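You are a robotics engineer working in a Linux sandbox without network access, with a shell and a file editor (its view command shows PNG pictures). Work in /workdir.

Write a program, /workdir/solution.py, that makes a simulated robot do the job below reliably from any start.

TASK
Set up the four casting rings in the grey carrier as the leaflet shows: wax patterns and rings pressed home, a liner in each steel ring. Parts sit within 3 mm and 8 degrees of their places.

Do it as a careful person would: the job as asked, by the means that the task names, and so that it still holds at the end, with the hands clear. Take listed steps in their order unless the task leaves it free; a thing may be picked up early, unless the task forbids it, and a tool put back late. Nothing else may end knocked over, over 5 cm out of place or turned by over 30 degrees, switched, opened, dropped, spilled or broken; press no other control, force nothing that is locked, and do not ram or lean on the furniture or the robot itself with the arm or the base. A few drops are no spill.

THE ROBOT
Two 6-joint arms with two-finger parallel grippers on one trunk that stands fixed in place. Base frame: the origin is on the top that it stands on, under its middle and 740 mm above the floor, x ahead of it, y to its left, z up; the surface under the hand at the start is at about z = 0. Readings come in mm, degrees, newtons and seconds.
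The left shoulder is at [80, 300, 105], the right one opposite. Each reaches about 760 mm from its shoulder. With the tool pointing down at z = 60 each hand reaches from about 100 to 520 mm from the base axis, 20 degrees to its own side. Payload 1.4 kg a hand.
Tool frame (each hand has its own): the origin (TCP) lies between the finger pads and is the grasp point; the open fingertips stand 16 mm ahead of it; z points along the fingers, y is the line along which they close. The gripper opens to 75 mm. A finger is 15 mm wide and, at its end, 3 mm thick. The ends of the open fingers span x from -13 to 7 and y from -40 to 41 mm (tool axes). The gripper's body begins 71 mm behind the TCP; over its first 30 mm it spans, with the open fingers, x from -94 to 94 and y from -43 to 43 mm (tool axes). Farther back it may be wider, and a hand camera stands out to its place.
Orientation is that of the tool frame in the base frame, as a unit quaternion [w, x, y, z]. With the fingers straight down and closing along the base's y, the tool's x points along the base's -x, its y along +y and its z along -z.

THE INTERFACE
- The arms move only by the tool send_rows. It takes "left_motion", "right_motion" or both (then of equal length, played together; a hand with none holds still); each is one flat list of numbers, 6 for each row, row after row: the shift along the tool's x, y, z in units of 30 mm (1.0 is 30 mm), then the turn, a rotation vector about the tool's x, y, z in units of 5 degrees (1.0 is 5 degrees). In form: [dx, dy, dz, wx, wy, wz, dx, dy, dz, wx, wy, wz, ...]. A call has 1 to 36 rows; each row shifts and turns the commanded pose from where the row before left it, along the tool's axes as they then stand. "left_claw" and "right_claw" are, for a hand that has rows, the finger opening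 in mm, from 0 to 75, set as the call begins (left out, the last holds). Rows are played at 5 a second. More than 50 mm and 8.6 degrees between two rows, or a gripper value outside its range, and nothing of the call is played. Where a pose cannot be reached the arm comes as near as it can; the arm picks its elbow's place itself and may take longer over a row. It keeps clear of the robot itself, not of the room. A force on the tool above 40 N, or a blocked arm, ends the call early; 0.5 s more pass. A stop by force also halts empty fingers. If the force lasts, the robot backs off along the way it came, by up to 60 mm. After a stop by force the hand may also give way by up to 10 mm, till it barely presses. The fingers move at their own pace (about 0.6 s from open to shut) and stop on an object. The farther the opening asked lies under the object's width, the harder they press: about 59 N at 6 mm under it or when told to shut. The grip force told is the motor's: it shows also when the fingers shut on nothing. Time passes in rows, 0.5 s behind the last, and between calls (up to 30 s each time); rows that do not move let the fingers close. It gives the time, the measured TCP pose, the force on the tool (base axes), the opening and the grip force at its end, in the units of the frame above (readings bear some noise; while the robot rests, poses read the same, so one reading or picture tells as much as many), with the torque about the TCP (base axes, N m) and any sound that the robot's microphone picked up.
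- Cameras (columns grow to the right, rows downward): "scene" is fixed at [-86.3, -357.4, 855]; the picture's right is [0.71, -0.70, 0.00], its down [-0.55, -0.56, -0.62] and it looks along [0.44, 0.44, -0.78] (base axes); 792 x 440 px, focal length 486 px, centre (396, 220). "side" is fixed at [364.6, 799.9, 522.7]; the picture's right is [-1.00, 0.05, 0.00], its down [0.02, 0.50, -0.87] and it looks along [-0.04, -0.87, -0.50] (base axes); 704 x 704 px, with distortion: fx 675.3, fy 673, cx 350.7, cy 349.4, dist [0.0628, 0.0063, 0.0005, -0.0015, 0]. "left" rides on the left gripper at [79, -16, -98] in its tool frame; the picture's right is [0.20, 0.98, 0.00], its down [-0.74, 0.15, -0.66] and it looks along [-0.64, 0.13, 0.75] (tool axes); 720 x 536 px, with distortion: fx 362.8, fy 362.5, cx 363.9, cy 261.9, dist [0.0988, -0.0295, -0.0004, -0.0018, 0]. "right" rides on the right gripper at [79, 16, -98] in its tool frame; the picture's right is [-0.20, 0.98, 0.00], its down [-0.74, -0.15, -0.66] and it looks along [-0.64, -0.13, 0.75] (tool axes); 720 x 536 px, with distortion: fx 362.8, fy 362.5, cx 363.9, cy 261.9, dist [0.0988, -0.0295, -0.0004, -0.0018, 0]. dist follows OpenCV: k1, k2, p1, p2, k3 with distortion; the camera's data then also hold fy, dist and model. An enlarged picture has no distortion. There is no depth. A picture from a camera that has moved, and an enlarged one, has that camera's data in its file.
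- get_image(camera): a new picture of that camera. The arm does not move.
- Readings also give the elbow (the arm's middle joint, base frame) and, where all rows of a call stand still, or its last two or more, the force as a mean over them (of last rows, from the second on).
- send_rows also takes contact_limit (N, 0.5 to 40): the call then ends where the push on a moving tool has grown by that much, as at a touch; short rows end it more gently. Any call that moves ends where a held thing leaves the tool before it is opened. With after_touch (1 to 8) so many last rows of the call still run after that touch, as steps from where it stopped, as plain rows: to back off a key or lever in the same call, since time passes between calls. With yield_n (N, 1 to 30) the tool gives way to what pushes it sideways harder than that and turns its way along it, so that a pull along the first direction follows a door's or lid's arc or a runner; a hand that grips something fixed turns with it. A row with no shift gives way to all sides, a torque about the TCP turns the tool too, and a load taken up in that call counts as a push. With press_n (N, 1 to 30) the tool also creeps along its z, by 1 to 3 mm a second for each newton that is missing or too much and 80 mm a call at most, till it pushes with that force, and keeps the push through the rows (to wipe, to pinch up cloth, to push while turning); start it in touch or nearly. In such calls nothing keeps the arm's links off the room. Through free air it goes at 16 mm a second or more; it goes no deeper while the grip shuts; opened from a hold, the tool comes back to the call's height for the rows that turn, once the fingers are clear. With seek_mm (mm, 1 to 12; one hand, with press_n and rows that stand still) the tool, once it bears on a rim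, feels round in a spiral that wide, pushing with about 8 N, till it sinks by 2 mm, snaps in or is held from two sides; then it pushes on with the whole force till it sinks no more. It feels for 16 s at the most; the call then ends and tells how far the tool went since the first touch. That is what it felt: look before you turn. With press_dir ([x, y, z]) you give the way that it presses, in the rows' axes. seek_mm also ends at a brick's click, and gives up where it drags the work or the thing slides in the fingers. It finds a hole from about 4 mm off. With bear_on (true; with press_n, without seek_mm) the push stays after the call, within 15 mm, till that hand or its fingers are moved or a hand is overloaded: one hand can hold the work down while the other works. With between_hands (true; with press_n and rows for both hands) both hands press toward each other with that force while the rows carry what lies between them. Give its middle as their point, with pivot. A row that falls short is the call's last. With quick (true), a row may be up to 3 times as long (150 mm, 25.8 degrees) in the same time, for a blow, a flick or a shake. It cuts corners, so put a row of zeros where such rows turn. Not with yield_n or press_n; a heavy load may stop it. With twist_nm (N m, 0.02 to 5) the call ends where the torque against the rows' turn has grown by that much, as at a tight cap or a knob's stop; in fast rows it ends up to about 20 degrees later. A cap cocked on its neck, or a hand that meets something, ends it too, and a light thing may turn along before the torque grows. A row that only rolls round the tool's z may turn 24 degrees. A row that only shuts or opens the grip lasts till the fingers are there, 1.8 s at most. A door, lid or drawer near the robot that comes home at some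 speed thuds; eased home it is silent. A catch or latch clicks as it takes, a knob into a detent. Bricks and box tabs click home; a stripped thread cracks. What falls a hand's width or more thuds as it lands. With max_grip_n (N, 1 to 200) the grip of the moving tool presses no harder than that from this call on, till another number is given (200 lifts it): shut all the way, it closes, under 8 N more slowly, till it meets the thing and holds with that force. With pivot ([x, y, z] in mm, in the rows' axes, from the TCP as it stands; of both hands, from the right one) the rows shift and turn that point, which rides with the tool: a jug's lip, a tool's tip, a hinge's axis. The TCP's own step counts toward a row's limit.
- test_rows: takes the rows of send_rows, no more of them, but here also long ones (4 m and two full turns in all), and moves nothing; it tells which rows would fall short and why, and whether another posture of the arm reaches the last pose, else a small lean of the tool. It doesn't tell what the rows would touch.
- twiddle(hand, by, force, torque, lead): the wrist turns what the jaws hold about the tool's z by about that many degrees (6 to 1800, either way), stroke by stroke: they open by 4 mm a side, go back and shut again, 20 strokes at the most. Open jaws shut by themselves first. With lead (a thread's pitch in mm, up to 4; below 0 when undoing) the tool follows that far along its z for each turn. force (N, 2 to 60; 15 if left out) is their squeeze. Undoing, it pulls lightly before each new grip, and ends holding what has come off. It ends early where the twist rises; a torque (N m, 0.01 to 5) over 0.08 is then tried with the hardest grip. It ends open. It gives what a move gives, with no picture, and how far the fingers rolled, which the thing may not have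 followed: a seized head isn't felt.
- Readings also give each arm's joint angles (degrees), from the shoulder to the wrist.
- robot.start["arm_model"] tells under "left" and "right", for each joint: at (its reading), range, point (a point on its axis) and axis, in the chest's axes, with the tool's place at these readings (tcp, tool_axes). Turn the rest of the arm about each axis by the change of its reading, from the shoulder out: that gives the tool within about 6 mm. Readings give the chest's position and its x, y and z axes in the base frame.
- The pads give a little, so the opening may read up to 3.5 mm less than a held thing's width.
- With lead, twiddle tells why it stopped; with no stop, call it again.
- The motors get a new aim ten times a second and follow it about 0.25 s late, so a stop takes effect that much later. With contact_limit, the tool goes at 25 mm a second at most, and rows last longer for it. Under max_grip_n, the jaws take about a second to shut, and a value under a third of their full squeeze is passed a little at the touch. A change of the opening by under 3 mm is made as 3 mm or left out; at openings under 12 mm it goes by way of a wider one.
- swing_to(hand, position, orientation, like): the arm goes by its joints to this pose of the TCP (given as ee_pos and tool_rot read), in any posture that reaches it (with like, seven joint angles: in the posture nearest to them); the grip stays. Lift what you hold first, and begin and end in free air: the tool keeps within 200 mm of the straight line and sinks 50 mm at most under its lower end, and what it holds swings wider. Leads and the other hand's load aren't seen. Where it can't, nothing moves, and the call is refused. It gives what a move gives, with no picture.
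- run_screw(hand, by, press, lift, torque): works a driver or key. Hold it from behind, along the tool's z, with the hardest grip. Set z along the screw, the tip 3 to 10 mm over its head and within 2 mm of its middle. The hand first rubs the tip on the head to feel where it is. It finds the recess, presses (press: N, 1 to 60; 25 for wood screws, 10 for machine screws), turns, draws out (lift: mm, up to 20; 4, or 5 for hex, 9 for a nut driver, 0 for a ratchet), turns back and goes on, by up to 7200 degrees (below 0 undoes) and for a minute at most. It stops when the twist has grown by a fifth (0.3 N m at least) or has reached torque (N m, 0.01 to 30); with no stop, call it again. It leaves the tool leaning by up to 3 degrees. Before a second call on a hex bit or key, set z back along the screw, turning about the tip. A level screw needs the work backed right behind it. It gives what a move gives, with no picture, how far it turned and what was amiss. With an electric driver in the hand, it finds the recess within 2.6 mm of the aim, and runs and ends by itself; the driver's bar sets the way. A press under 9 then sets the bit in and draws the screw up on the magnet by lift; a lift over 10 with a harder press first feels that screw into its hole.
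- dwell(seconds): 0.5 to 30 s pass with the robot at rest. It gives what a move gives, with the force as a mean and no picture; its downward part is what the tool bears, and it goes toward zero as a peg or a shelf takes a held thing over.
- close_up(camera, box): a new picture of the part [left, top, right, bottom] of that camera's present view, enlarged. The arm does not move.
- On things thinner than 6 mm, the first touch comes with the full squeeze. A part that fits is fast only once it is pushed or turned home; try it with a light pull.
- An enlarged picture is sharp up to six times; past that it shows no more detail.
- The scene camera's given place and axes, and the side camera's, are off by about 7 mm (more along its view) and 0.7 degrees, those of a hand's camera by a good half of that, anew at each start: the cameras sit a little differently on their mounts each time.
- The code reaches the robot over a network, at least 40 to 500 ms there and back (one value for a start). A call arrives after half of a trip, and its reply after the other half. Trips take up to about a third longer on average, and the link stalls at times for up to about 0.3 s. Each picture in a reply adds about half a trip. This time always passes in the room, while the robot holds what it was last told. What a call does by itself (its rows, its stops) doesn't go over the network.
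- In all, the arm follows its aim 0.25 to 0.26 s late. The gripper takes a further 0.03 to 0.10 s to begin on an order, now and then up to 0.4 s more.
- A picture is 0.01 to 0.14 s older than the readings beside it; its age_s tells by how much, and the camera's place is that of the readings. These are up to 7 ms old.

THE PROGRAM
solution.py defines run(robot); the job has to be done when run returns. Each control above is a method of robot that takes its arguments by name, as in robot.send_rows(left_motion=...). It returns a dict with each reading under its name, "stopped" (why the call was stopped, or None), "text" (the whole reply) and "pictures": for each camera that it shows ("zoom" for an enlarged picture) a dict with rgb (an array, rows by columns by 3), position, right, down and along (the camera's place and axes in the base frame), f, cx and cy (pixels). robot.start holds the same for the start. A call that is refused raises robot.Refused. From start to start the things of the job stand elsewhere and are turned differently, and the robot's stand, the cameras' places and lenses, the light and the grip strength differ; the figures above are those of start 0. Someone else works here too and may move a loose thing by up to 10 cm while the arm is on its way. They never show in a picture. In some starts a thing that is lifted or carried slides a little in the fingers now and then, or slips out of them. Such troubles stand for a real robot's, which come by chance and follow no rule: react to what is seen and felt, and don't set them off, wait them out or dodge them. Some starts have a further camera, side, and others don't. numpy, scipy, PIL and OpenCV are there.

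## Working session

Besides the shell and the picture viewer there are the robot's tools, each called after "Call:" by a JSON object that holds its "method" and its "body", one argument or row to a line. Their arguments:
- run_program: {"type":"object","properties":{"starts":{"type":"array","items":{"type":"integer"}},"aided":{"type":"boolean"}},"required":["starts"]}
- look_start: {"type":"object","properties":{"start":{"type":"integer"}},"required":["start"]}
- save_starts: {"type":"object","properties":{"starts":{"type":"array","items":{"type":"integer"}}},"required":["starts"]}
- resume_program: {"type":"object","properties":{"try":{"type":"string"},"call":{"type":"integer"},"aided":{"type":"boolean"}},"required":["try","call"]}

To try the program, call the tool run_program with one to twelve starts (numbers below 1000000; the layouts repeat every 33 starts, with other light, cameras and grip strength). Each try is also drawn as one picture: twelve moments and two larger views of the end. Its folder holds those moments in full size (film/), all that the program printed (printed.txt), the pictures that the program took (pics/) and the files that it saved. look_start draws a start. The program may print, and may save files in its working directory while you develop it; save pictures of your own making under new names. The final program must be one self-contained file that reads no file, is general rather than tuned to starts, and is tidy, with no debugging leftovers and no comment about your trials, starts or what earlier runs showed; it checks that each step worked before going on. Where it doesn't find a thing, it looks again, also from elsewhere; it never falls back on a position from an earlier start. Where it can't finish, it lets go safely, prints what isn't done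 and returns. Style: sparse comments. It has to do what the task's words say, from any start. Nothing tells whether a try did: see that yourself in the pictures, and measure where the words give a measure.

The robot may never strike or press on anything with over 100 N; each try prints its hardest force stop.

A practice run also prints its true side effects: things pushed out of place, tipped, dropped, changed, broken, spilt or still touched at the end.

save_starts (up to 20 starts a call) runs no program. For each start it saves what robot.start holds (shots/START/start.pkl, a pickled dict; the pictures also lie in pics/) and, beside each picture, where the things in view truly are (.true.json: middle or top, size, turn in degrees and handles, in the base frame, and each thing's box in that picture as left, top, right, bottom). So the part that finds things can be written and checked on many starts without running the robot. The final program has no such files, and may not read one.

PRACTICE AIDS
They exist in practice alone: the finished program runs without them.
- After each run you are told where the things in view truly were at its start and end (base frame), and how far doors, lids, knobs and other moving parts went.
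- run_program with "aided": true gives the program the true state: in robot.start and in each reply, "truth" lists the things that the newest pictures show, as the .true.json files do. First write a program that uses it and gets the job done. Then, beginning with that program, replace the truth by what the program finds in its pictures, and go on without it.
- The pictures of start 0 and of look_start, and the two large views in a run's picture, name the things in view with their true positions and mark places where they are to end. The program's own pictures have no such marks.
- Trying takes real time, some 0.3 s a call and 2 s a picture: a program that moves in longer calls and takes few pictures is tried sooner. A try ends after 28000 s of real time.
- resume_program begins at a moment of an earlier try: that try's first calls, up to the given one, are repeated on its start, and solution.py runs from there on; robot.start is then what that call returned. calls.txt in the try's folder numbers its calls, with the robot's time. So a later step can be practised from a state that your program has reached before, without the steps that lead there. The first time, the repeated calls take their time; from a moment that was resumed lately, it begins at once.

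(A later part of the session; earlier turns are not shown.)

```bash
cd /workdir; sed -n 370,720p src/f_job.py
```

```text
        """The anchored pictures. If none shows the thing that a part goes into, that is to be looked for again."""
        views, holder = [view for view in views if view], self.holder(part)
        if not any(view.sure for view in views):
            self.in_doubt = True
            if holder is not self.carrier:
                holder.done, holder.doubted = False, True
            raise Setback('its place is not where it was')
        return views

    def call_witness(self, arm, part, tool):
        """Brings the other hand's camera to where it sees from the side how a part is set in. Gives its arm, or None."""
        other, mouth = arm.partner, self.mouth(part)
        hover = shift(z=mouth[2] - RELEASE[part.kind] + 5) @ tool
        try:
            q, eyes, worth = self.viewpoints(other, mouth, 14, self.pocket_mates(part))
            rays = unit(mouth - eyes)
            worth += length(np.cross(rays, unit(mouth - (hover @ arm.mount)[:3, 3]))) - 1.5 * abs(rays[:, 2] + .55)
            hand = np.vstack([place_balls(hover, finger_balls(FINGER_FILLING, arm.width)),
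                              arm.balls(arm.joints_for(hover), arm.width, load=False)]) + [0, 0, 0, 2]
            foot = mouth + grid([-.8, 0, .8], [-.8, 0, .8], [0, 1]) * [part.shape.radius, part.shape.radius, 22]
            worth -= [2 * blocked(eye, foot, hand).mean() for eye in eyes]
            for rise in (0, 35, 65):
                gap = self.apart(other.balls(q, 0), arm, arm.joints_for(shift(z=rise) @ tool))
                worth[~(gap > 35 + arm.shyness)] = INFEASIBLE
            if worth.max() > INFEASIBLE:
                self.travel(other, q[worth.argmax()], 0)
                note('witness', eyes[worth.argmax()] - mouth, worth.max())
                return other
        except Setback:
            pass
        return None

    def sight(self, arm, witness, height=5, spread=(1.2, 1, 1.2, .02, .03, .02)):
        """Measures the held part against its place. Gives the shift from the pictures to the arm's reckoning."""
        part = arm.held
        part.pose = arm.tool @ arm.in_hand
        views = self.trusted([self.anchored(each, part, height) for each in (arm, witness) if each], part)
        if views[0].arm is not arm:
            raise Setback('the hand does not see its place')
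        self.in_fingers(arm, views, shift(*-views[0].offset) @ arm.tool, spread)
        return views[0].offset

    def upright(self, arm, place):
        """The tool pose nearest to the present one that holds the part upright at a place."""
        axis = (arm.tool @ arm.in_hand)[:3, 2]
        tool = twist(np.r_[0, 0, 0, unit(np.cross(axis, UP)) * np.arccos(min(axis[2], 1))]) @ arm.tool
        return shift(*place - (tool @ arm.in_hand)[:3, 3]) @ tool

    def hold_over(self, arm, witness, place, height):
        """Lines the held part up at a height over a place, by what the cameras see."""
        tolerance = .7 if arm.held.snaps else .45
        for _ in range(5):
            offset = self.sight(arm, witness)
            foot, goal = arm.in_hand[:3, 3], self.upright(arm, place + offset)
            if self.fitting_ease(arm, arm.held, shift(*-offset) @ goal[None], -4)[0] == INFEASIBLE:
                raise Setback('it has turned in the fingers')
            note('off hover', untwist(inv(arm.hover(goal, foot, height) @ arm.in_hand) @ arm.tool @ arm.in_hand) * [1, 1, 1, 57, 57, 57])
            if arm.line_up(goal, foot, height, tolerance + .15, tries=0) and lean(arm.held.pose) < 3 * DEG:
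                break
            arm.line_up(goal, foot, height, tolerance)
        return offset

    def ease_off_rim(self, arm):
        """Moves a held part that has caught on a rim toward its low side, which is already inside."""
        foot = arm.in_hand[:3, 3]
        goal = apply(arm.tool, foot) + 2 * unit(arm.held.pose[:3, 2] * [1, 1, 0])
        arm.settle(foot, goal, np.diag([1, 1, .6]), .8, arm.tool, 2)

    def enter(self, arm, witness):
        """Lowers the held part into its place as far as it may be let go."""
        part = arm.held
        mouth, bias = self.mouth(part), np.zeros(3)
        # The foot comes down along an arc, which crosses the axis at the first of these depths and ends at the second.
        crossing, depth = {'base': (0, 5), 'pattern': (2.5, 6.8), 'ring': (1.5, 4), 'liner': (.5, 4.5)}[part.kind]
        for _ in range(6):
            offset = self.hold_over(arm, witness, mouth + bias - crossing * UP, crossing + (3 if part.kind == 'liner' else 4.5))
            arm.lower(arm.in_hand[:3, 3], mouth[2] + offset[2] - depth)
            note('lowered', apply(arm.tool, arm.in_hand[:3, 3]) - offset - mouth)
            offset = self.sight(arm, witness)
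            miss = part.pose[:3, 3] - mouth
            note('seen at', miss, lean(part.pose) / DEG)
            if part.kind in ('base', 'liner') and lean(part.pose) > 3 * DEG:
                self.ease_off_rim(arm)
                offset = self.sight(arm, witness)
                miss = part.pose[:3, 3] - mouth
                note('seen at', miss, 'after easing', lean(part.pose) / DEG)
            if part.kind == 'liner':
                inside = miss[2] < -2 and length(miss[:2]) < 1.6 and lean(part.pose) < 6 * DEG
            else:
                inside = miss[2] < (-1 if part.kind == 'base' else 2.5 - depth) and length(miss[:2]) < 3.5
            if inside or part.snapped:
                if part.kind == 'ring' and not part.snapped:
                    arm.glide(self.upright(arm, offset + [*mouth[:2], RELEASE['ring']]), step=6)
                    part.pose = shift(*-offset) @ arm.tool @ arm.in_hand
                return
            if part.kind == 'liner':
                bias[:2] = np.clip(bias - .6 * miss, -1.2, 1.2)[:2]
            arm.rise(max(mouth[2] + 5 - part.pose[2, 3], 4))
        raise Setback('it does not go in')

    def insert(self, arm):
        part = arm.held
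        x, y = self.seat(part)[:2, 3]
        for _ in range(3):
            tool, ease = self.fitting(arm, part, arm.in_hand)
            note('fitting', ease, 'tilt %.0f' % (lean(tool @ DOWN) / DEG))
            if ease == INFEASIBLE:
                raise Setback('no room for the hand')
            self.park(arm.partner)
            self.travel(arm, arm.joints_for(shift(z=ARRIVAL[part.kind] - RELEASE[part.kind]) @ tool))
            witness = self.call_witness(arm, part, tool) if part.kind != 'base' else None
            part.tried.append(tool)
            offset = self.sight(arm, witness, 22, (2, 1, 2, .06, .06, .06))
            if self.fitting_ease(arm, part, self.upright(arm, [x, y, RELEASE[part.kind]])[None], -1) > INFEASIBLE:
                break
        if part.kind == 'ring':
            arm.glide(self.upright(arm, offset + [x, y, ARRIVAL['ring'] - 8]))
        arm.glide(arm.hover(self.upright(arm, offset + self.mouth(part)), arm.in_hand[:3, 3], 6))
        self.enter(arm, witness)
        part.placed, part.doubted, part.tried = True, False, []
        self.let_go(arm)

    def let_go(self, arm):
        width = arm.width
        if arm.held:
            width = 2 * arm.held.shape.radius if arm.held.soft else width
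            arm.held.squash, arm.held = np.eye(4), None
        width = min(75, width + 13)
        arm.grip(width, 200)
        if arm.width < width - 7:
            note('jammed', arm.width, width)
            arm.grip(arm.width)
            arm.rise(5)
            arm.grip(width)
        arm.rise(60)

    def set_down(self, arm, tool):
        """Lays the held part on the table."""
        part = arm.held
        self.travel(arm, arm.joints_for(shift(z=55) @ tool))
        arm.glide(shift(z=5) @ tool)
        arm.lower(PAD, apply(tool, PAD)[2])
        note('set down', (apply(arm.tool, PAD) - apply(tool, PAD))[2])
        part.pose = shift(z=tool[2, 3] - arm.tool[2, 3]) @ arm.tool @ arm.in_hand
        self.let_go(arm)

    def is_lined(self, views, liner):
        """Whether a steel ring is dull inside. A bare one mirrors the colour of its base."""
        seat = self.seat(liner)
        wall = apply(seat, ((liner.shape.radius - 1.5) * spokes(24)[0] + np.arange(20, 47, 3)[:, None, None] * UP).reshape(-1, 3))
        samples = []
        for view in views:
            top = wall + (view.eye - wall) * (MOUTH['liner'] - wall[:, 2:]) / (view.eye[2] - wall[:, 2:])
            seen = view.shows(wall) & (length((top - seat[:3, 3])[:, :2]) < liner.shape.radius - 2.5)
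            samples += list(view.sample(view.chroma(), view.project(wall[seen])) - view.arm.cast)
        note('lined', len(samples), np.median(samples, 0) if samples else None)
        return len(samples) > 10 and length(np.median(samples, 0)) < .4

    def askew(self, views, part):
        """The likeliest pose of a part that leans on the rim of what it goes into."""
        heading, tilt, depth = grid(SPINS, np.arange(0, 56, 4) * DEG, np.arange(0, 25, 4)).T
        r = 2 if part.kind == 'pattern' else part.shape.radius
        poses = shift(*self.mouth(part)) @ turn(Z, heading) @ shift(r + 1) @ turn(Y, tilt) @ shift(-r, 0, -depth)
        poses = poses[depth * np.cos(tilt) < MOUTH[part.kind] - SEAT[part.kind] + 1]
        return best_spin(views, part, poses[likeness(views, part, poses, 2.5).argmax()])

    def stands(self, part):
        """Whether a part stands in its place, so that a push from above would take it home."""
        miss = part.pose[:3, 3] - self.seat(part)[:3, 3]
        return length(miss[:2]) < 3 and miss[2] < PROUD[part.kind] and lean(part.pose) < (15 if part.kind == 'pattern' else 9) * DEG

    def review(self, views, part):
        """Measures a part that was put in its place. Tells whether it stands there."""
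        seat, screens = self.seat(part), self.loose([part]) + [self.carrier]
        pivot = shift(*self.mouth(part) - 4 * UP)
        narrow = np.array([.7, .7, 1.5, .09, .09, .15] if part.kind == 'pattern' else [.7, .7, 1.5, .04, .04, .001])
        wide = np.maximum(narrow * 2, [2, 2, 4, .1, .1, 0])
        starts = [best_spin(views, part, seat, screens), shift(z=seat[2, 3] + 1 - part.pose[2, 3]) @ part.pose]
        if part.kind == 'liner':
            starts = [seat] if self.is_lined(views, part) else []
        found = [search(views, part.shape, start, pivot, narrow, screens, 1.3) for start in starts]
        if part.kind == 'liner' or max(score for _, score in found) < .62:
            pose, score = hunt(views, part.shape, self.askew(views, part), pivot, wide, screens)
            found.append((pose, score - .03))
        pose, score = max(found, key=lambda pair: pair[1])
        show('review', views, part, pose, score, pose[:3, 3] - seat[:3, 3], lean(pose) / DEG, np.array([f[1] for f in found]) * 100, screens=screens)
        if score > .4:
            part.pose = pose
        return score > .4 and self.stands(part)

    def examine(self, part):
        """Looks at a part's place from two sides. A part that is not in it counts as loose again."""
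        sides = self.two_sides(self.mouth(part), 20, self.pocket_mates(part))
        views = self.trusted([self.anchored(arm, part, 12) for arm in sides], part)
        if not any(self.review(views, part) for _ in range(2)):
            part.placed = False
            raise Setback('it does not stand in its place')

    def is_home(self, part, tolerance=1.):
        above, straight = part.pose[2, 3] - SEAT[part.kind], lean(part.pose) < 3.5 * DEG * tolerance
        if part.snaps:
            return part.snapped or part.presses > 2 and straight and above < .7
        return straight and above < 2.2 * tolerance

    def come_over(self, part):
        """Brings a hand over a part in its place, ready to press on it."""
        arm, tool, tip = self.pressing(part)
        self.park(arm.partner)
        self.travel(arm, arm.joints_for(shift(z=18 + part.pose[2, 3] - SEAT[part.kind]) @ tool), pressing_width(part))
        return arm, tool, tip, self.anchored(arm, part, 12)

    def press_home(self, part):
        """Presses on a part with the fingertips, harder each time until it is heard to snap in."""
        arm, tool, tip, view = self.come_over(part)
        part.tried.append(tool)
        if not view:
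            raise Setback('its place cannot be seen from above')
        top, centred = part.shape.height * UP, shift(*view.offset) @ tool
        goal = shift(*apply(part.pose, top) - apply(self.seat(part), top)) @ centred
        arm.line_up(goal, tip, 4, .6)
        arm.lower(tip, apply(goal, tip)[2] + .5)
        note('touch', apply(arm.tool, tip) - apply(goal, tip))
        track = []
        for force in (9, 17, 25, 33) if part.snaps else (4 if part.kind == 'liner' else 10,):
            track.append(apply(arm.tool, tip) - apply(centred, tip))
            sunk, slid = min(track[-1][2], 1), length((track[-1] - track[:2][-1])[:2])
            if sunk < -4 or slid > 4.5 or part.snapped:
                break
            arm.press(shift(z=(sunk - 1.5) * part.snaps) @ centred, tip, force)
        part.presses += 1
        arm.glide(shift(z=18) @ goal)
        arm.rise(30)

    def secure(self, part):
        """Checks a part in its place, and presses on it unless it is home."""
        doubted, part.doubted = part.doubted, True
        if not part.snapped:
            view = None if doubted else self.come_over(part)[3]
            if not (view and self.review([view], part) and (part.snaps or self.is_home(part, .8))):
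                self.examine(part)
        if not self.is_home(part):
            self.press_home(part)
            if not part.snapped:
                self.examine(part)
            if not self.is_home(part):
                raise Setback('it did not go home')
        part.pose = self.seat(part) @ turn(Z, np.arctan2(part.pose[1, 0], part.pose[0, 0]))
        part.done, part.doubted = True, False

    def carry(self, part, aside=False):
        """Takes a part to its place, or to a free spot from where it can be taken better."""
        self.locate(part)
        if part.placed:
            return
        plan = self.plan(part, aside, 0)
        neighbours = [p for p in self.loose([part]) if not p.placed and length(p.centre - part.centre) < 110]
        if not plan and neighbours and not aside and part.cleared < 3:
            part.cleared += 1
            return self.carry(min(neighbours, key=lambda p: length(p.centre - part.centre)), True)
        plan = plan or self.plan(part, aside, 4) or self.plan(part, aside, 9)
        if not plan:
            raise Setback('no way to take it')
        self.pick(part, plan)
        if plan.move is None:
            self.insert(plan.arm)
        else:
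            self.set_down(plan.arm, plan.move @ plan.arm.taken_at)

    def install(self, part):
        for arm in self.arms:
            arm.subject = part
        if self.in_doubt:
            self.remap()
            self.in_doubt = False
        for _ in range(3):
            if not part.placed:
                self.carry(part)
        if not part.placed:
            raise Setback('it cannot be taken the right way')
        self.secure(part)
        for arm in self.arms:
            arm.shyness = 0

    def put_back(self, arm):
        """Lays the held part on the table, by choice where it was taken."""
        part = arm.held
        arm.rise(np.clip(80 - (arm.tool @ arm.in_hand)[2, 3], 5, 70))
        part.pose = arm.taken_at @ arm.in_hand
        tools = np.vstack([[shift(z=max(0, -part.underside))], self.free_moves(part)]) @ arm.taken_at
        worth = self.ease(arm, tools, arm.width + 13, [part], -3) + rng.uniform(0, 2, len(tools))
        worth[0] += 8 if part.underside < 4 else -20
        arm.subject.tried.append(tools[worth.argmax()])
        self.set_down(arm, tools[worth.argmax()])

    def free_hands(self):
        """Puts down what a hand holds and lifts the hands clear."""
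        for _ in range(4):
            for arm in sorted(self.arms, key=lambda arm: bool(arm.held)):
                try:
                    if arm.held and arm.width < 1:
                        part, arm.held = arm.held, None
                        part.pose, part.squash = shift(*arm.tool[:2, 3]) @ part.rests[0], np.eye(4)
                    if arm.held:
                        self.put_back(arm)
                    elif arm.tool[2, 3] < 75:
                        self.let_go(arm)
                    self.park(arm)
                except (Setback, self.robot.Refused) as reason:
                    note('free hands', arm.name, reason)

    def next_part(self):
        """The next part by the leaflet. One that keeps failing waits for the others of its step, unless it is in their way."""
        def rank(part):
            in_the_way = part.tries and part.pose is not None and not part.placed and self.carrier.distance(part.centre[None])[0] < 20
            return list(SEAT).index(part.kind), -1 if in_the_way else part.tries // 2

        due = [part for k, part in enumerate(self.parts) if not part.done and part.tries < 9
               and all(p.done for p in self.parts[:k] if p.pocket == part.pocket)]
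        return min(due, key=rank, default=None)

    def work(self):
        for part in iter(self.next_part, None):
            try:
                checkpoint(self, part)
                self.install(part)
            except (Setback, self.robot.Refused) as reason:
                note('SETBACK', part.name, reason)
                part.trouble, part.tries = str(reason), part.tries + 1
                self.free_hands()
            if any(arm.held for arm in self.arms):
                raise Setback('a part cannot be put down')


def run(robot):
    job = Job(robot)
    try:
        job.map_table()
        job.work()
    except (Setback, robot.Refused) as reason:
        print('Stopped early:', reason)
    job.free_hands()
    for part in job.parts:
        if not part.done:
            print(f'Not done: the {part.name} ({part.trouble}).')
```

```bash
cd /workdir; cat src/d_shapes.py src/x_dev.py src/fake.py; cat t14.py; ls dev | head -80; ls runs | tail -30
```

```text
# ---------------------------------------------------------------- shapes and how they are fitted to pictures

class Shape:
    """Edges and solids of a thing in its own frame, whose z axis points up once it is in place."""

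    def __init__(self, circles=(), walls=(), lumps=(), lines=(), solids=(), colour=None):
        """A lump is a superellipsoid: its pose, half sizes and exponent."""
        self.circles, self.walls, self.lumps, self.lines, self.colour = circles, walls, lumps, lines, colour
        self.solids = np.array(solids, float).reshape(-1, 4)
        if len(solids):
            self.radius, self.height = self.solids[:, 1].max(), self.solids[:, 3].max()
            r = min(self.radius, self.height / 2)
            self.balls = np.array([(0, 0, z, self.radius + .25 * r) for z in (r, self.height - r)])

    def contains(self, points, grow):
        r, z = length(points[..., :2])[..., None], points[..., 2:]
        inner, outer, bottom, top = self.solids.T
        inside = ((r > inner - grow) & (r < outer + grow) & (z > bottom - grow) & (z < top + grow)).any(-1)
        for T, half, power in self.lumps:
            inside |= (abs((points - T[:3, 3]) @ T[:3, :3] / (half + grow)) ** power).sum(-1) < 1
        return inside

    def outline(self, eye, spacing):
        """Points and tangents of the edges that can be seen from an eye."""
        points, tangents, lines = [], [], list(self.lines)
        for *centre, r in self.circles:
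            out, along = spokes(max(16, int(2 * np.pi * r / spacing)))
            points.append(centre + r * out)
            tangents.append(along)
        for T, half, power in self.lumps:
            sight = unit(eye - T[:3, 3])
            across = unit(np.cross(sight, UP))
            out, along = spokes(24) @ np.array([across, np.cross(sight, across), sight])
            p = out @ T[:3, :3] * half
            p = np.sign(p) * abs(p) ** (1 / (power - 1))
            points.append(apply(T, half * p / np.linalg.norm(p, power, -1, True)))
            tangents.append(along)
        for r0, z0, r1, z1 in self.walls:
            cosine = (r0 + (r1 - r0) * (eye[2] - z0) / (z1 - z0)) / length(eye[:2])
            for s in (-1, 1) * int(abs(cosine) < 1):
                angle = np.arctan2(eye[1], eye[0]) + s * np.arccos(cosine)
                out = np.array([np.cos(angle), np.sin(angle), 0])
                lines.append((r0 * out + z0 * UP, r1 * out + z1 * UP))
        for a, b in lines:
            span = np.subtract(b, a)
            count = max(8, int(length(span) / spacing))
            points.append(a + span * (np.arange(count)[:, None] + .5) / count)
            tangents.append(np.tile(unit(span), (count, 1)))
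        points, tangents = np.vstack(points), np.vstack(tangents)
        rays = points[:, None] + unit(eye - points)[:, None] * np.arange(.5, 70, .5)[:, None]
        seen = ~self.contains(rays, -.1).any(-1)
        return points[seen], tangents[seen]


def visible_outline(view, shape, T, spacing, screens=()):
    points, tangents = shape.outline(apply(inv(T), view.eye), spacing)
    world = apply(T, points)
    seen = view.shows(world) & (world[:, 2] > -4)
    for thing in screens:
        seen[seen] = ~thing.hides(view.eye, world[seen])
    return points[seen], tangents[seen]


def fit(views, shape, start, pivot, spread, windows, spacing=2., screens=(), x=np.zeros(6)):
    """Pulls a shape's outline onto the nearest edges. Gives its pose and the share of the outline that matches."""
    spread = np.asarray(spread, float)
    for window in windows:
        T, matches, total = nudged(start, x, pivot), [], 0
        for view in views:
            points, tangents = visible_outline(view, shape, T, spacing, screens)
            if len(points) < 8:
                continue
            reach = max(window * view.f / length(T[:3, 3] - view.eye), 1.8)
            pixels, normals = view.normals(apply(T, points), tangents @ T[:3, :3].T)
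            offset, found = view.nearest_edges(pixels, normals, reach)
            matches.append((view, points[found], pixels[found] + offset[found, None] * normals[found],
                            normals[found] * 3.5 / reach))
            total += len(points)
        if sum(len(m[1]) for m in matches) < 8:
            return start, 0.
        tint = np.concatenate([view.tint(shape.colour, edges) for view, _, edges, _ in matches])

        def misses(x):
            T = nudged(start, x, pivot)
            return np.concatenate([((view.project(apply(T, points)) - edges) * normals).sum(-1)
                                   for view, points, edges, normals in matches])

        for _ in range(4):
            miss = misses(x)
            J = np.array([misses(x + step) - miss for step in np.diag(spread) * 1e-3]).T * 1e3
            weighted = J.T * .25 * tint ** 2 / (1 + miss ** 2)
            x = x - spread * np.linalg.solve(weighted @ J + np.eye(6), weighted @ miss + x / spread)
    return nudged(start, x, pivot), (tint[abs(misses(x)) < 1.5].sum() + 4) / (total + 12)


def support(views, shape, T, slack, screens=()):
    """How strongly the pictures show a shape's outline, from 0 to 1."""
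    found = [view.agreement(apply(T, points), tangents @ T[:3, :3].T, slack, shape.colour)
             for view in views for points, tangents in [visible_outline(view, shape, T, 2., screens)] if len(points)]
    return np.concatenate([np.zeros(25), *found]).mean()


def search(views, shape, T, pivot, spread, screens=(), slack=1.5, finest=.4):
    """Like fit, for a start that may be farther off than the edges lie apart. Gives a pose and a score from 0 to 1."""
    outlines = [(view, *visible_outline(view, shape, T, 2., screens)) for view in views]
    trials, spread = rng.normal(size=(1500, 6)), np.asarray(spread, float)
    for scale in (1, .6, .35):
        poses = nudged(T, trials * spread, pivot)
        scores = [view.agreement(apply(poses, points), tangents @ np.swapaxes(poses[:, :3, :3], 1, 2), slack * scale,
                                 shape.colour) for view, points, tangents in outlines if len(points)]
        scores = np.hstack([np.zeros((len(trials), 5))] + scores).mean(-1)
        best = trials[np.argsort(.004 * (trials ** 2).sum(-1) - scores)[:15]]
        trials = np.repeat(best, 60, 0) + rng.normal(size=(900, 6)) * .3 * scale
    rival = best[length(best - best[0]).argmax()]
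    fits = [fit(views, shape, T, pivot, spread, np.geomspace(window, finest, 4), 1., screens, x * spread)
            for x, window in ((np.zeros(6), 2.5), (best[0], 1.2), (rival, 1.2))]
    fits = [(pose, (share + support(views, shape, pose, .25, screens)) / 2) for pose, share in fits]
    return max(fits, key=lambda pair: pair[1] - .004 * ((untwist(inv(pivot) @ pair[0] @ inv(T) @ pivot) / spread) ** 2).sum())


def hunt(views, shape, T, pivot, spread, screens):
    """Like search, for a start that may be far off."""
    for scale, slack in ((1, 3.5), (.3, 1.5)):
        found, score = search(views, shape, T, pivot, np.multiply(spread, scale), screens, slack)
        T, pivot = found, found @ inv(T) @ pivot
    return T, score


COLOURS = ('red', 'green', 'yellow', 'blue')
POCKETS = dict(zip(COLOURS, [(-37, -35), (37, -35), (-37, 35), (37, 35)]))
DISC_RADII = dict(zip(COLOURS, (12.92, 15.92, 18.43, 20.9)))
BASE_RADII = dict(zip(COLOURS, (21.5, 24.5, 27, 29.5)))
POCKET_FLOOR = 8.4
DISCS = Shape(circles=[(*POCKETS[c], POCKET_FLOOR, DISC_RADII[c]) for c in COLOURS])


def find_discs(view):
    """The carrier's pose by its four coloured discs, as this view alone gives it, or None."""
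    blobs, clear = {}, cv2.resize(view.robot_depth(), view.rgb.shape[1::-1], interpolation=cv2.INTER_NEAREST) > 1e5
    for c in COLOURS:
        _, _, stats, centres = cv2.connectedComponentsWithStats(view.colour(c) * clear)
        places = view.on_plane(centres[1:], POCKET_FLOOR)
        depth = (places - view.eye) @ view.pose[:3, 2]
        area = stats[1:, 4] * (depth / view.f) ** 2 * depth / (view.eye[2] - POCKET_FLOOR)
        sized = abs(np.log(np.maximum(area, 1) / (np.pi * DISC_RADII[c] ** 2))) < .75
        blobs[c] = list(centres[1:][sized])
    model = np.array([(*POCKETS[c], POCKET_FLOOR) for c in COLOURS])
    for pixels in itertools.islice(itertools.product(*blobs.values()), 2000):
        places = view.on_plane(np.array(pixels), POCKET_FLOOR)
        a, b = (model[:, :2] @ [1, 1j]), (places - places.mean(0))[:, :2] @ [1, 1j]
        ratio = b @ a.conj() / (a @ a.conj())
        if abs(b - ratio * a).max() > 9 or abs(abs(ratio) - 1) > .25:
            continue
        start = shift(*places.mean(0)[:2]) @ turn(Z, np.angle(ratio))
        spread = np.array([30, 30, 30, .1, .1, .1])
        x = least_squares(lambda x: np.r_[(view.project(apply(start @ twist(x * spread), model)) - pixels).ravel(), x],
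                          np.zeros(6)).x
        T, share = fit([view], DISCS, start @ twist(x * spread), start, spread, (3, 2, 1.2, .6))
        if share > .8 and lean(T) < 15 * DEG:
            return T
    return None


def fingertip(arm):
    """The point of the shut fingers that stands out farthest in the arm's pictures."""
    return np.array([6.3, -.5 * arm.side, 14.7])


def find_fingertip(views):
    """The ray from the camera to the tip of the shut fingers, which stays put in all whole pictures."""
    view = views[0]
    guess = apply(inv(view.arm.mount), fingertip(view.arm))
    left, top = (guess[:2] / guess[2] * view.f + view.centre - 35).astype(int)
    patch = np.percentile([v.rgb[top:top + 70, left:left + 70, 1] for v in views], 65, 0)
    patch = cv2.resize(patch, None, fx=4, fy=4)
    blobs = ndimage.label(patch < np.percentile(patch, [4, 60]).mean())[0]
    rows, columns = np.nonzero(blobs == np.bincount(blobs[-1], minlength=2)[1:].argmax() + 1)
    if not len(rows) or rows.min() == 0:
        return None
    pixel = np.array([columns[rows < rows.min() + 16].mean(), rows.min()]) / 4 - .375 + [left, top]
    return (pixel - view.centre) / view.f


def calibrate(arms, sightings):
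    """Finds both arms' errors and the carrier's place from (view, carrier as the camera saw it) pairs."""
    guess = sightings[0][0].pose @ sightings[0][1]
    guess = shift(*guess[:2, 3]) @ turn(Z, np.arctan2(guess[1, 0], guess[0, 0]))
    groups = [[s for s in sightings if s[0].arm is arm] for arm in arms]
    size = len(ERROR_MEAN)

    def unpack(x):
        return ERROR_MEAN + x[3:].reshape(2, size) * ERROR_SPREAD, guess @ shift(*x[:2] * 10) @ turn(Z, x[2] * DEG)

    def misses(x):
        errors, carrier = unpack(x)
        out = []
        for arm, e, group in zip(arms, errors, groups):
            if group:
                q, strain, seen = (np.array(a) for a in zip(*[(v.q, v.strain, T) for v, T in group]))
                miss = untwist(inv(carrier) @ arm.tool_at(q, strain, e) @ arm.lens_pose(e) @ seen)
                far = np.maximum(length(seen[:, :3, 3]) / 250, 1)[:, None]
                out.append(miss / (np.array([.4, .4, .4, .15 * DEG, .15 * DEG, .12 * DEG]) * far ** 1.5))
        return np.vstack(out)

    def fingertip_misses(x):
        return np.ravel([(p[:2] - p[2] * arm.fingertip) / .3 for arm, e in zip(arms, unpack(x)[0])
                         if arm.fingertip is not None for p in [apply(inv(arm.lens_pose(e)), fingertip(arm))]])

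    x, weights = np.zeros(3 + 2 * size), 1.
    for softness in (30, 10, 4, 3, 3):
        x = least_squares(lambda x: np.r_[(misses(x) * weights).ravel(), fingertip_misses(x), x[3:]], x, max_nfev=4).x
        weights = 1 / np.sqrt(1 + (length(misses(x))[:, None] / softness) ** 2 / 2)
    errors, carrier = unpack(x)
    for arm, e in zip(arms, errors):
        arm.errors = e
    return carrier, length(misses(x))


import os, pickle, time, resource
cv2.setNumThreads(1)
np.set_printoptions(precision=1, suppress=True, linewidth=170)
SAVE = True
LOG = dict(n=0, file=None, robot=None, part='')


def note(*a):
    with open('log.txt', 'a') as f:
        print('[%d]' % LOG['robot'].calls, *[round(float(x), 2) if isinstance(x, (float, np.floating)) else x for x in a], file=f)


def show(tag, views, part, pose, share, *extra, screens=()):
    LOG['n'] += 1
    ims = []
    for v in views:
        im = (255 * (v.rgb / 255.) ** .7).astype(np.uint8).copy()
        T = pose @ getattr(part, 'squash', np.eye(4))
        pts, _ = visible_outline(v, part.shape, T, 2., screens)
        for p in v.project(apply(T, pts)):
            cv2.circle(im, (int(round(p[0])), int(round(p[1]))), 1, (255, 0, 255), -1)
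        cv2.putText(im, '%d %s %.2f' % (LOG['n'], tag, share), (8, 28), 0, .9, (255, 255, 255), 2)
        ims.append(cv2.resize(im, (720, 540)))
    cv2.imwrite('v%03d.jpg' % LOG['n'], np.hstack(ims)[..., ::-1])
    if SAVE:
        pickle.dump(dict(views=[{k: (v.name if k == 'arm' else v) for k, v in v.__dict__.items() if k != 'cache'} for v in views], pose=pose, name=getattr(part, 'name', 'carrier'),
                     screens=[(p.name, p.pose) for p in screens], extra=extra, squash=getattr(part, 'squash', None)), open('v%03d.pkl' % LOG['n'], 'wb'))
    note('#%d' % LOG['n'], tag, 'share %.2f' % share, *extra)


class Proxy:
    def __init__(self, robot, calls=0):
        self.r, self.calls, self.start, self.Refused = robot, calls, robot.start, robot.Refused

    def __getattr__(self, name):
        if name.startswith('__') or name == 'r':
        def call(**k):
            self.calls += 1
            reply = getattr(self.r, name)(**k)
            if name != 'close_up':
                text = reply['text']
                odd = [l for l in text.split('\n') if any(w in l for w in ('sound', 'click', 'thud', 'crack', 'hear'))]
                if reply['stopped'] or odd:
                    note('!!', name, reply['stopped'], odd)
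                self.last = reply
            return reply
        return call


def freeze(o):
    if isinstance(o, (Part, Carrier, Leaflet, Clutter, Arm)):
        return {k: v for k, v in o.__dict__.items() if k in ('guesses', 'tries', 'presses', 'tried', 'cleared', 'pose', 'placed', 'snapped', 'done', 'doubted', 'fingertip', 'errors', 'cast', 'lag_precision', 'lag_evidence', 'aim', 'opening', 'q', 'width', 'lens', 'in_hand', 'height', 'ground', 'table', 'bare')}


def checkpoint(w, part=None):
    if part is not None:
        note('=====', part.name, 't=%.0f cpu=%.0f rss=%d' % (time.time() - LOG['t0'], time.process_time(), resource.getrusage(0).ru_maxrss // 1024))
    d = dict(parts=[freeze(p) for p in w.parts], carrier=freeze(w.carrier), leaflets=[freeze(l) for l in w.leaflets],
             clutter=freeze(w.clutter), arms=[freeze(a) for a in w.arms], held=[(a.held and a.held.name, a.taken_at, a.held and a.held.squash) for a in w.arms], calls=w.robot.calls, start={k: v for k, v in w.robot.start.items() if k != 'pictures'})
    pickle.dump(d, open('ck%d.pkl' % w.robot.calls, 'wb'))
    if part is not None and w.robot.calls > 2000:
        raise RuntimeError('too many calls')


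def restore(path, robot):
    d = pickle.load(open(path, 'rb'))
    robot.start = dict(d['start'], pictures={n: a['lens'] for n, a in zip(('left', 'right'), d['arms'])})
    robot.calls = d['calls']
    w = Job(robot)
    for o, s in zip(w.parts + w.arms, d['parts'] + d['arms']):
        o.__dict__.update(s)
    for a, (name, taken, squash) in zip(w.arms, d.get('held', [])):
        if name:
            a.held, a.taken_at = next(p for p in w.parts if p.name == name), taken
            a.held.squash = squash
    w.carrier, w.leaflets = Carrier(d['carrier']['pose']), [Leaflet(l['pose']) for l in d['leaflets']]
    w.clutter = Clutter.__new__(Clutter)
    w.clutter.__dict__.update(d['clutter'])
    w.clutter.explain([])
    for a in w.arms:
        a.subject = a.held or w.next_part() or w.parts[0]
    return w


def run(robot):
    import traceback
    robot = LOG['robot'] = Proxy(robot)
    LOG['t0'] = time.time()
    w = restore(RESUME, robot) if RESUME else Job(robot)
    try:
        if not RESUME:
            w.map_table()
            note('map', w.carrier.pose[:2, 3])
        experiment(w) if 'experiment' in globals() else w.work()
    except Exception:
        note(traceback.format_exc())
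        print(traceback.format_exc()[-200:])
        if w.clutter is not None:
            checkpoint(w)
        return
    w.free_hands()
    checkpoint(w)
    note('END t=%.0f' % (time.time() - LOG['t0']))
    for part in w.parts:
        if not part.done:
            print(f'Not done: the {part.name} ({part.trouble}).')
import pickle,glob,sys
sys.path.insert(0,'/workdir/dev')
from v import mont,gam
for f in sorted(glob.glob('/workdir/src/[a-x]_*.py')): exec(compile(open(f).read(),f,'exec'))
np.set_printoptions(precision=2,suppress=True,linewidth=170)
def note(*a): print(*[round(float(x),2) if isinstance(x,(float,np.floating)) else x for x in a])
class Fake:
    class Refused(Exception):pass
    def __init__(s,start): s.start=start
def load(path,errors=True):
    d=pickle.load(open(path,'rb'));w=Job(Fake(d['start']))
    if errors:
        for a,e in zip(w.arms,d['errors']):a.errors=e
    for v in d['views']:
        o=View.__new__(View);o.__dict__.update(v);o.arm=w.arms[v['hand']=='right'];o.cache={};w.views.append(o)
    w.data=d;w.truth={t['name']:t for t in d['start'].get('truth',[])}
    return w
def rundir(run): return glob.glob('/workdir/runs/%s*'%run)[0]
def world(run,call=None):
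    cks=sorted(int(f.split('ck')[-1][:-4]) for f in glob.glob(rundir(run)+'/ck*.pkl'))
    return restore(rundir(run)+'/ck%d.pkl'%(call or cks[0]),Fake(None))
def shot(w,run,n):
    d=pickle.load(open(rundir(run)+'/v%03d.pkl'%n,'rb'));V=[]
    for v in d['views']:
        o=View.__new__(View);o.__dict__.update(v);o.arm=w.arms[v['arm']=='right'];o.cache={};V.append(o)
    P={p.name:p for p in w.parts};P['carrier']=w.carrier;S=[]
    for name,pose in d['screens']:P[name].pose=pose;S.append(P[name])
    P[d['name']].squash=d.get('squash')
    return V,P[d['name']],d['pose'],S
def draw(v,shape,T,screens=(),g=.6):
    im=gam(v.rgb,g).copy();pts,_=visible_outline(v,shape,T,2.,screens)
    for p in v.project(apply(T,pts)):cv2.circle(im,(int(round(p[0]*8)),int(round(p[1]*8))),10,(255,0,255),-1,cv2.LINE_AA,3)
    return im
exec(open('/workdir/src/fake.py').read())
import time,resource
from tr import truth
cv2.setNumThreads(1)
for s in sys.argv[1:]:
    w=pickle.load(open('/workdir/dev/w%s.pkl'%s,'rb'));w.parts=parts_list()
    T=truth(int(s));off=w.carrier.pose[:3,3]-T['ring carrier']['centre'];off[2]=0
    t=time.process_time();w.take_stock(w.parts);print('t',time.process_time()-t)
    for p in w.parts:
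        for a in w.arms:a.subject=p
        print(p.name, None if p.pose is None else [int(length(apply(P,p.middle)-off-T[p.name]['centre'])) for P in [p.pose]+p.guesses],end=' ')
        t=time.process_time();pl=w.plan(p,False,0) or w.plan(p,False,4);print('   %.1fs'%(time.process_time()-t), '' if pl else 'NO PLAN')
        p.pose,p.placed=w.seat(p),True
print(resource.getrusage(0).ru_maxrss//1024)
body.py
c1.py
c2.py
c3.py
c4.py
c5.py
c6.py
cal.pkl
cal2.pkl
e.py
k0.py
kin.py
mk.sh
mot0.py
probe.pkl
t1.py
t2.py
t3.py
t4.py
t5.py
v.py
w10.pkl
w25.pkl
w6.pkl
w9.pkl
033_start37
033_start40
033_start43
033_start58
034_start67
034_start68
034_start70
034_start73
034_start76
034_start91
035_start101
035_start106
035_start108
035_start109
035_start124
035_start88
036_start109
037_start142
037_start157
037_start41
037_start44
037_start45
037_start47
038_start41
039_start48
039_start49
039_start50
039_start51
039_start52
039_start53
```

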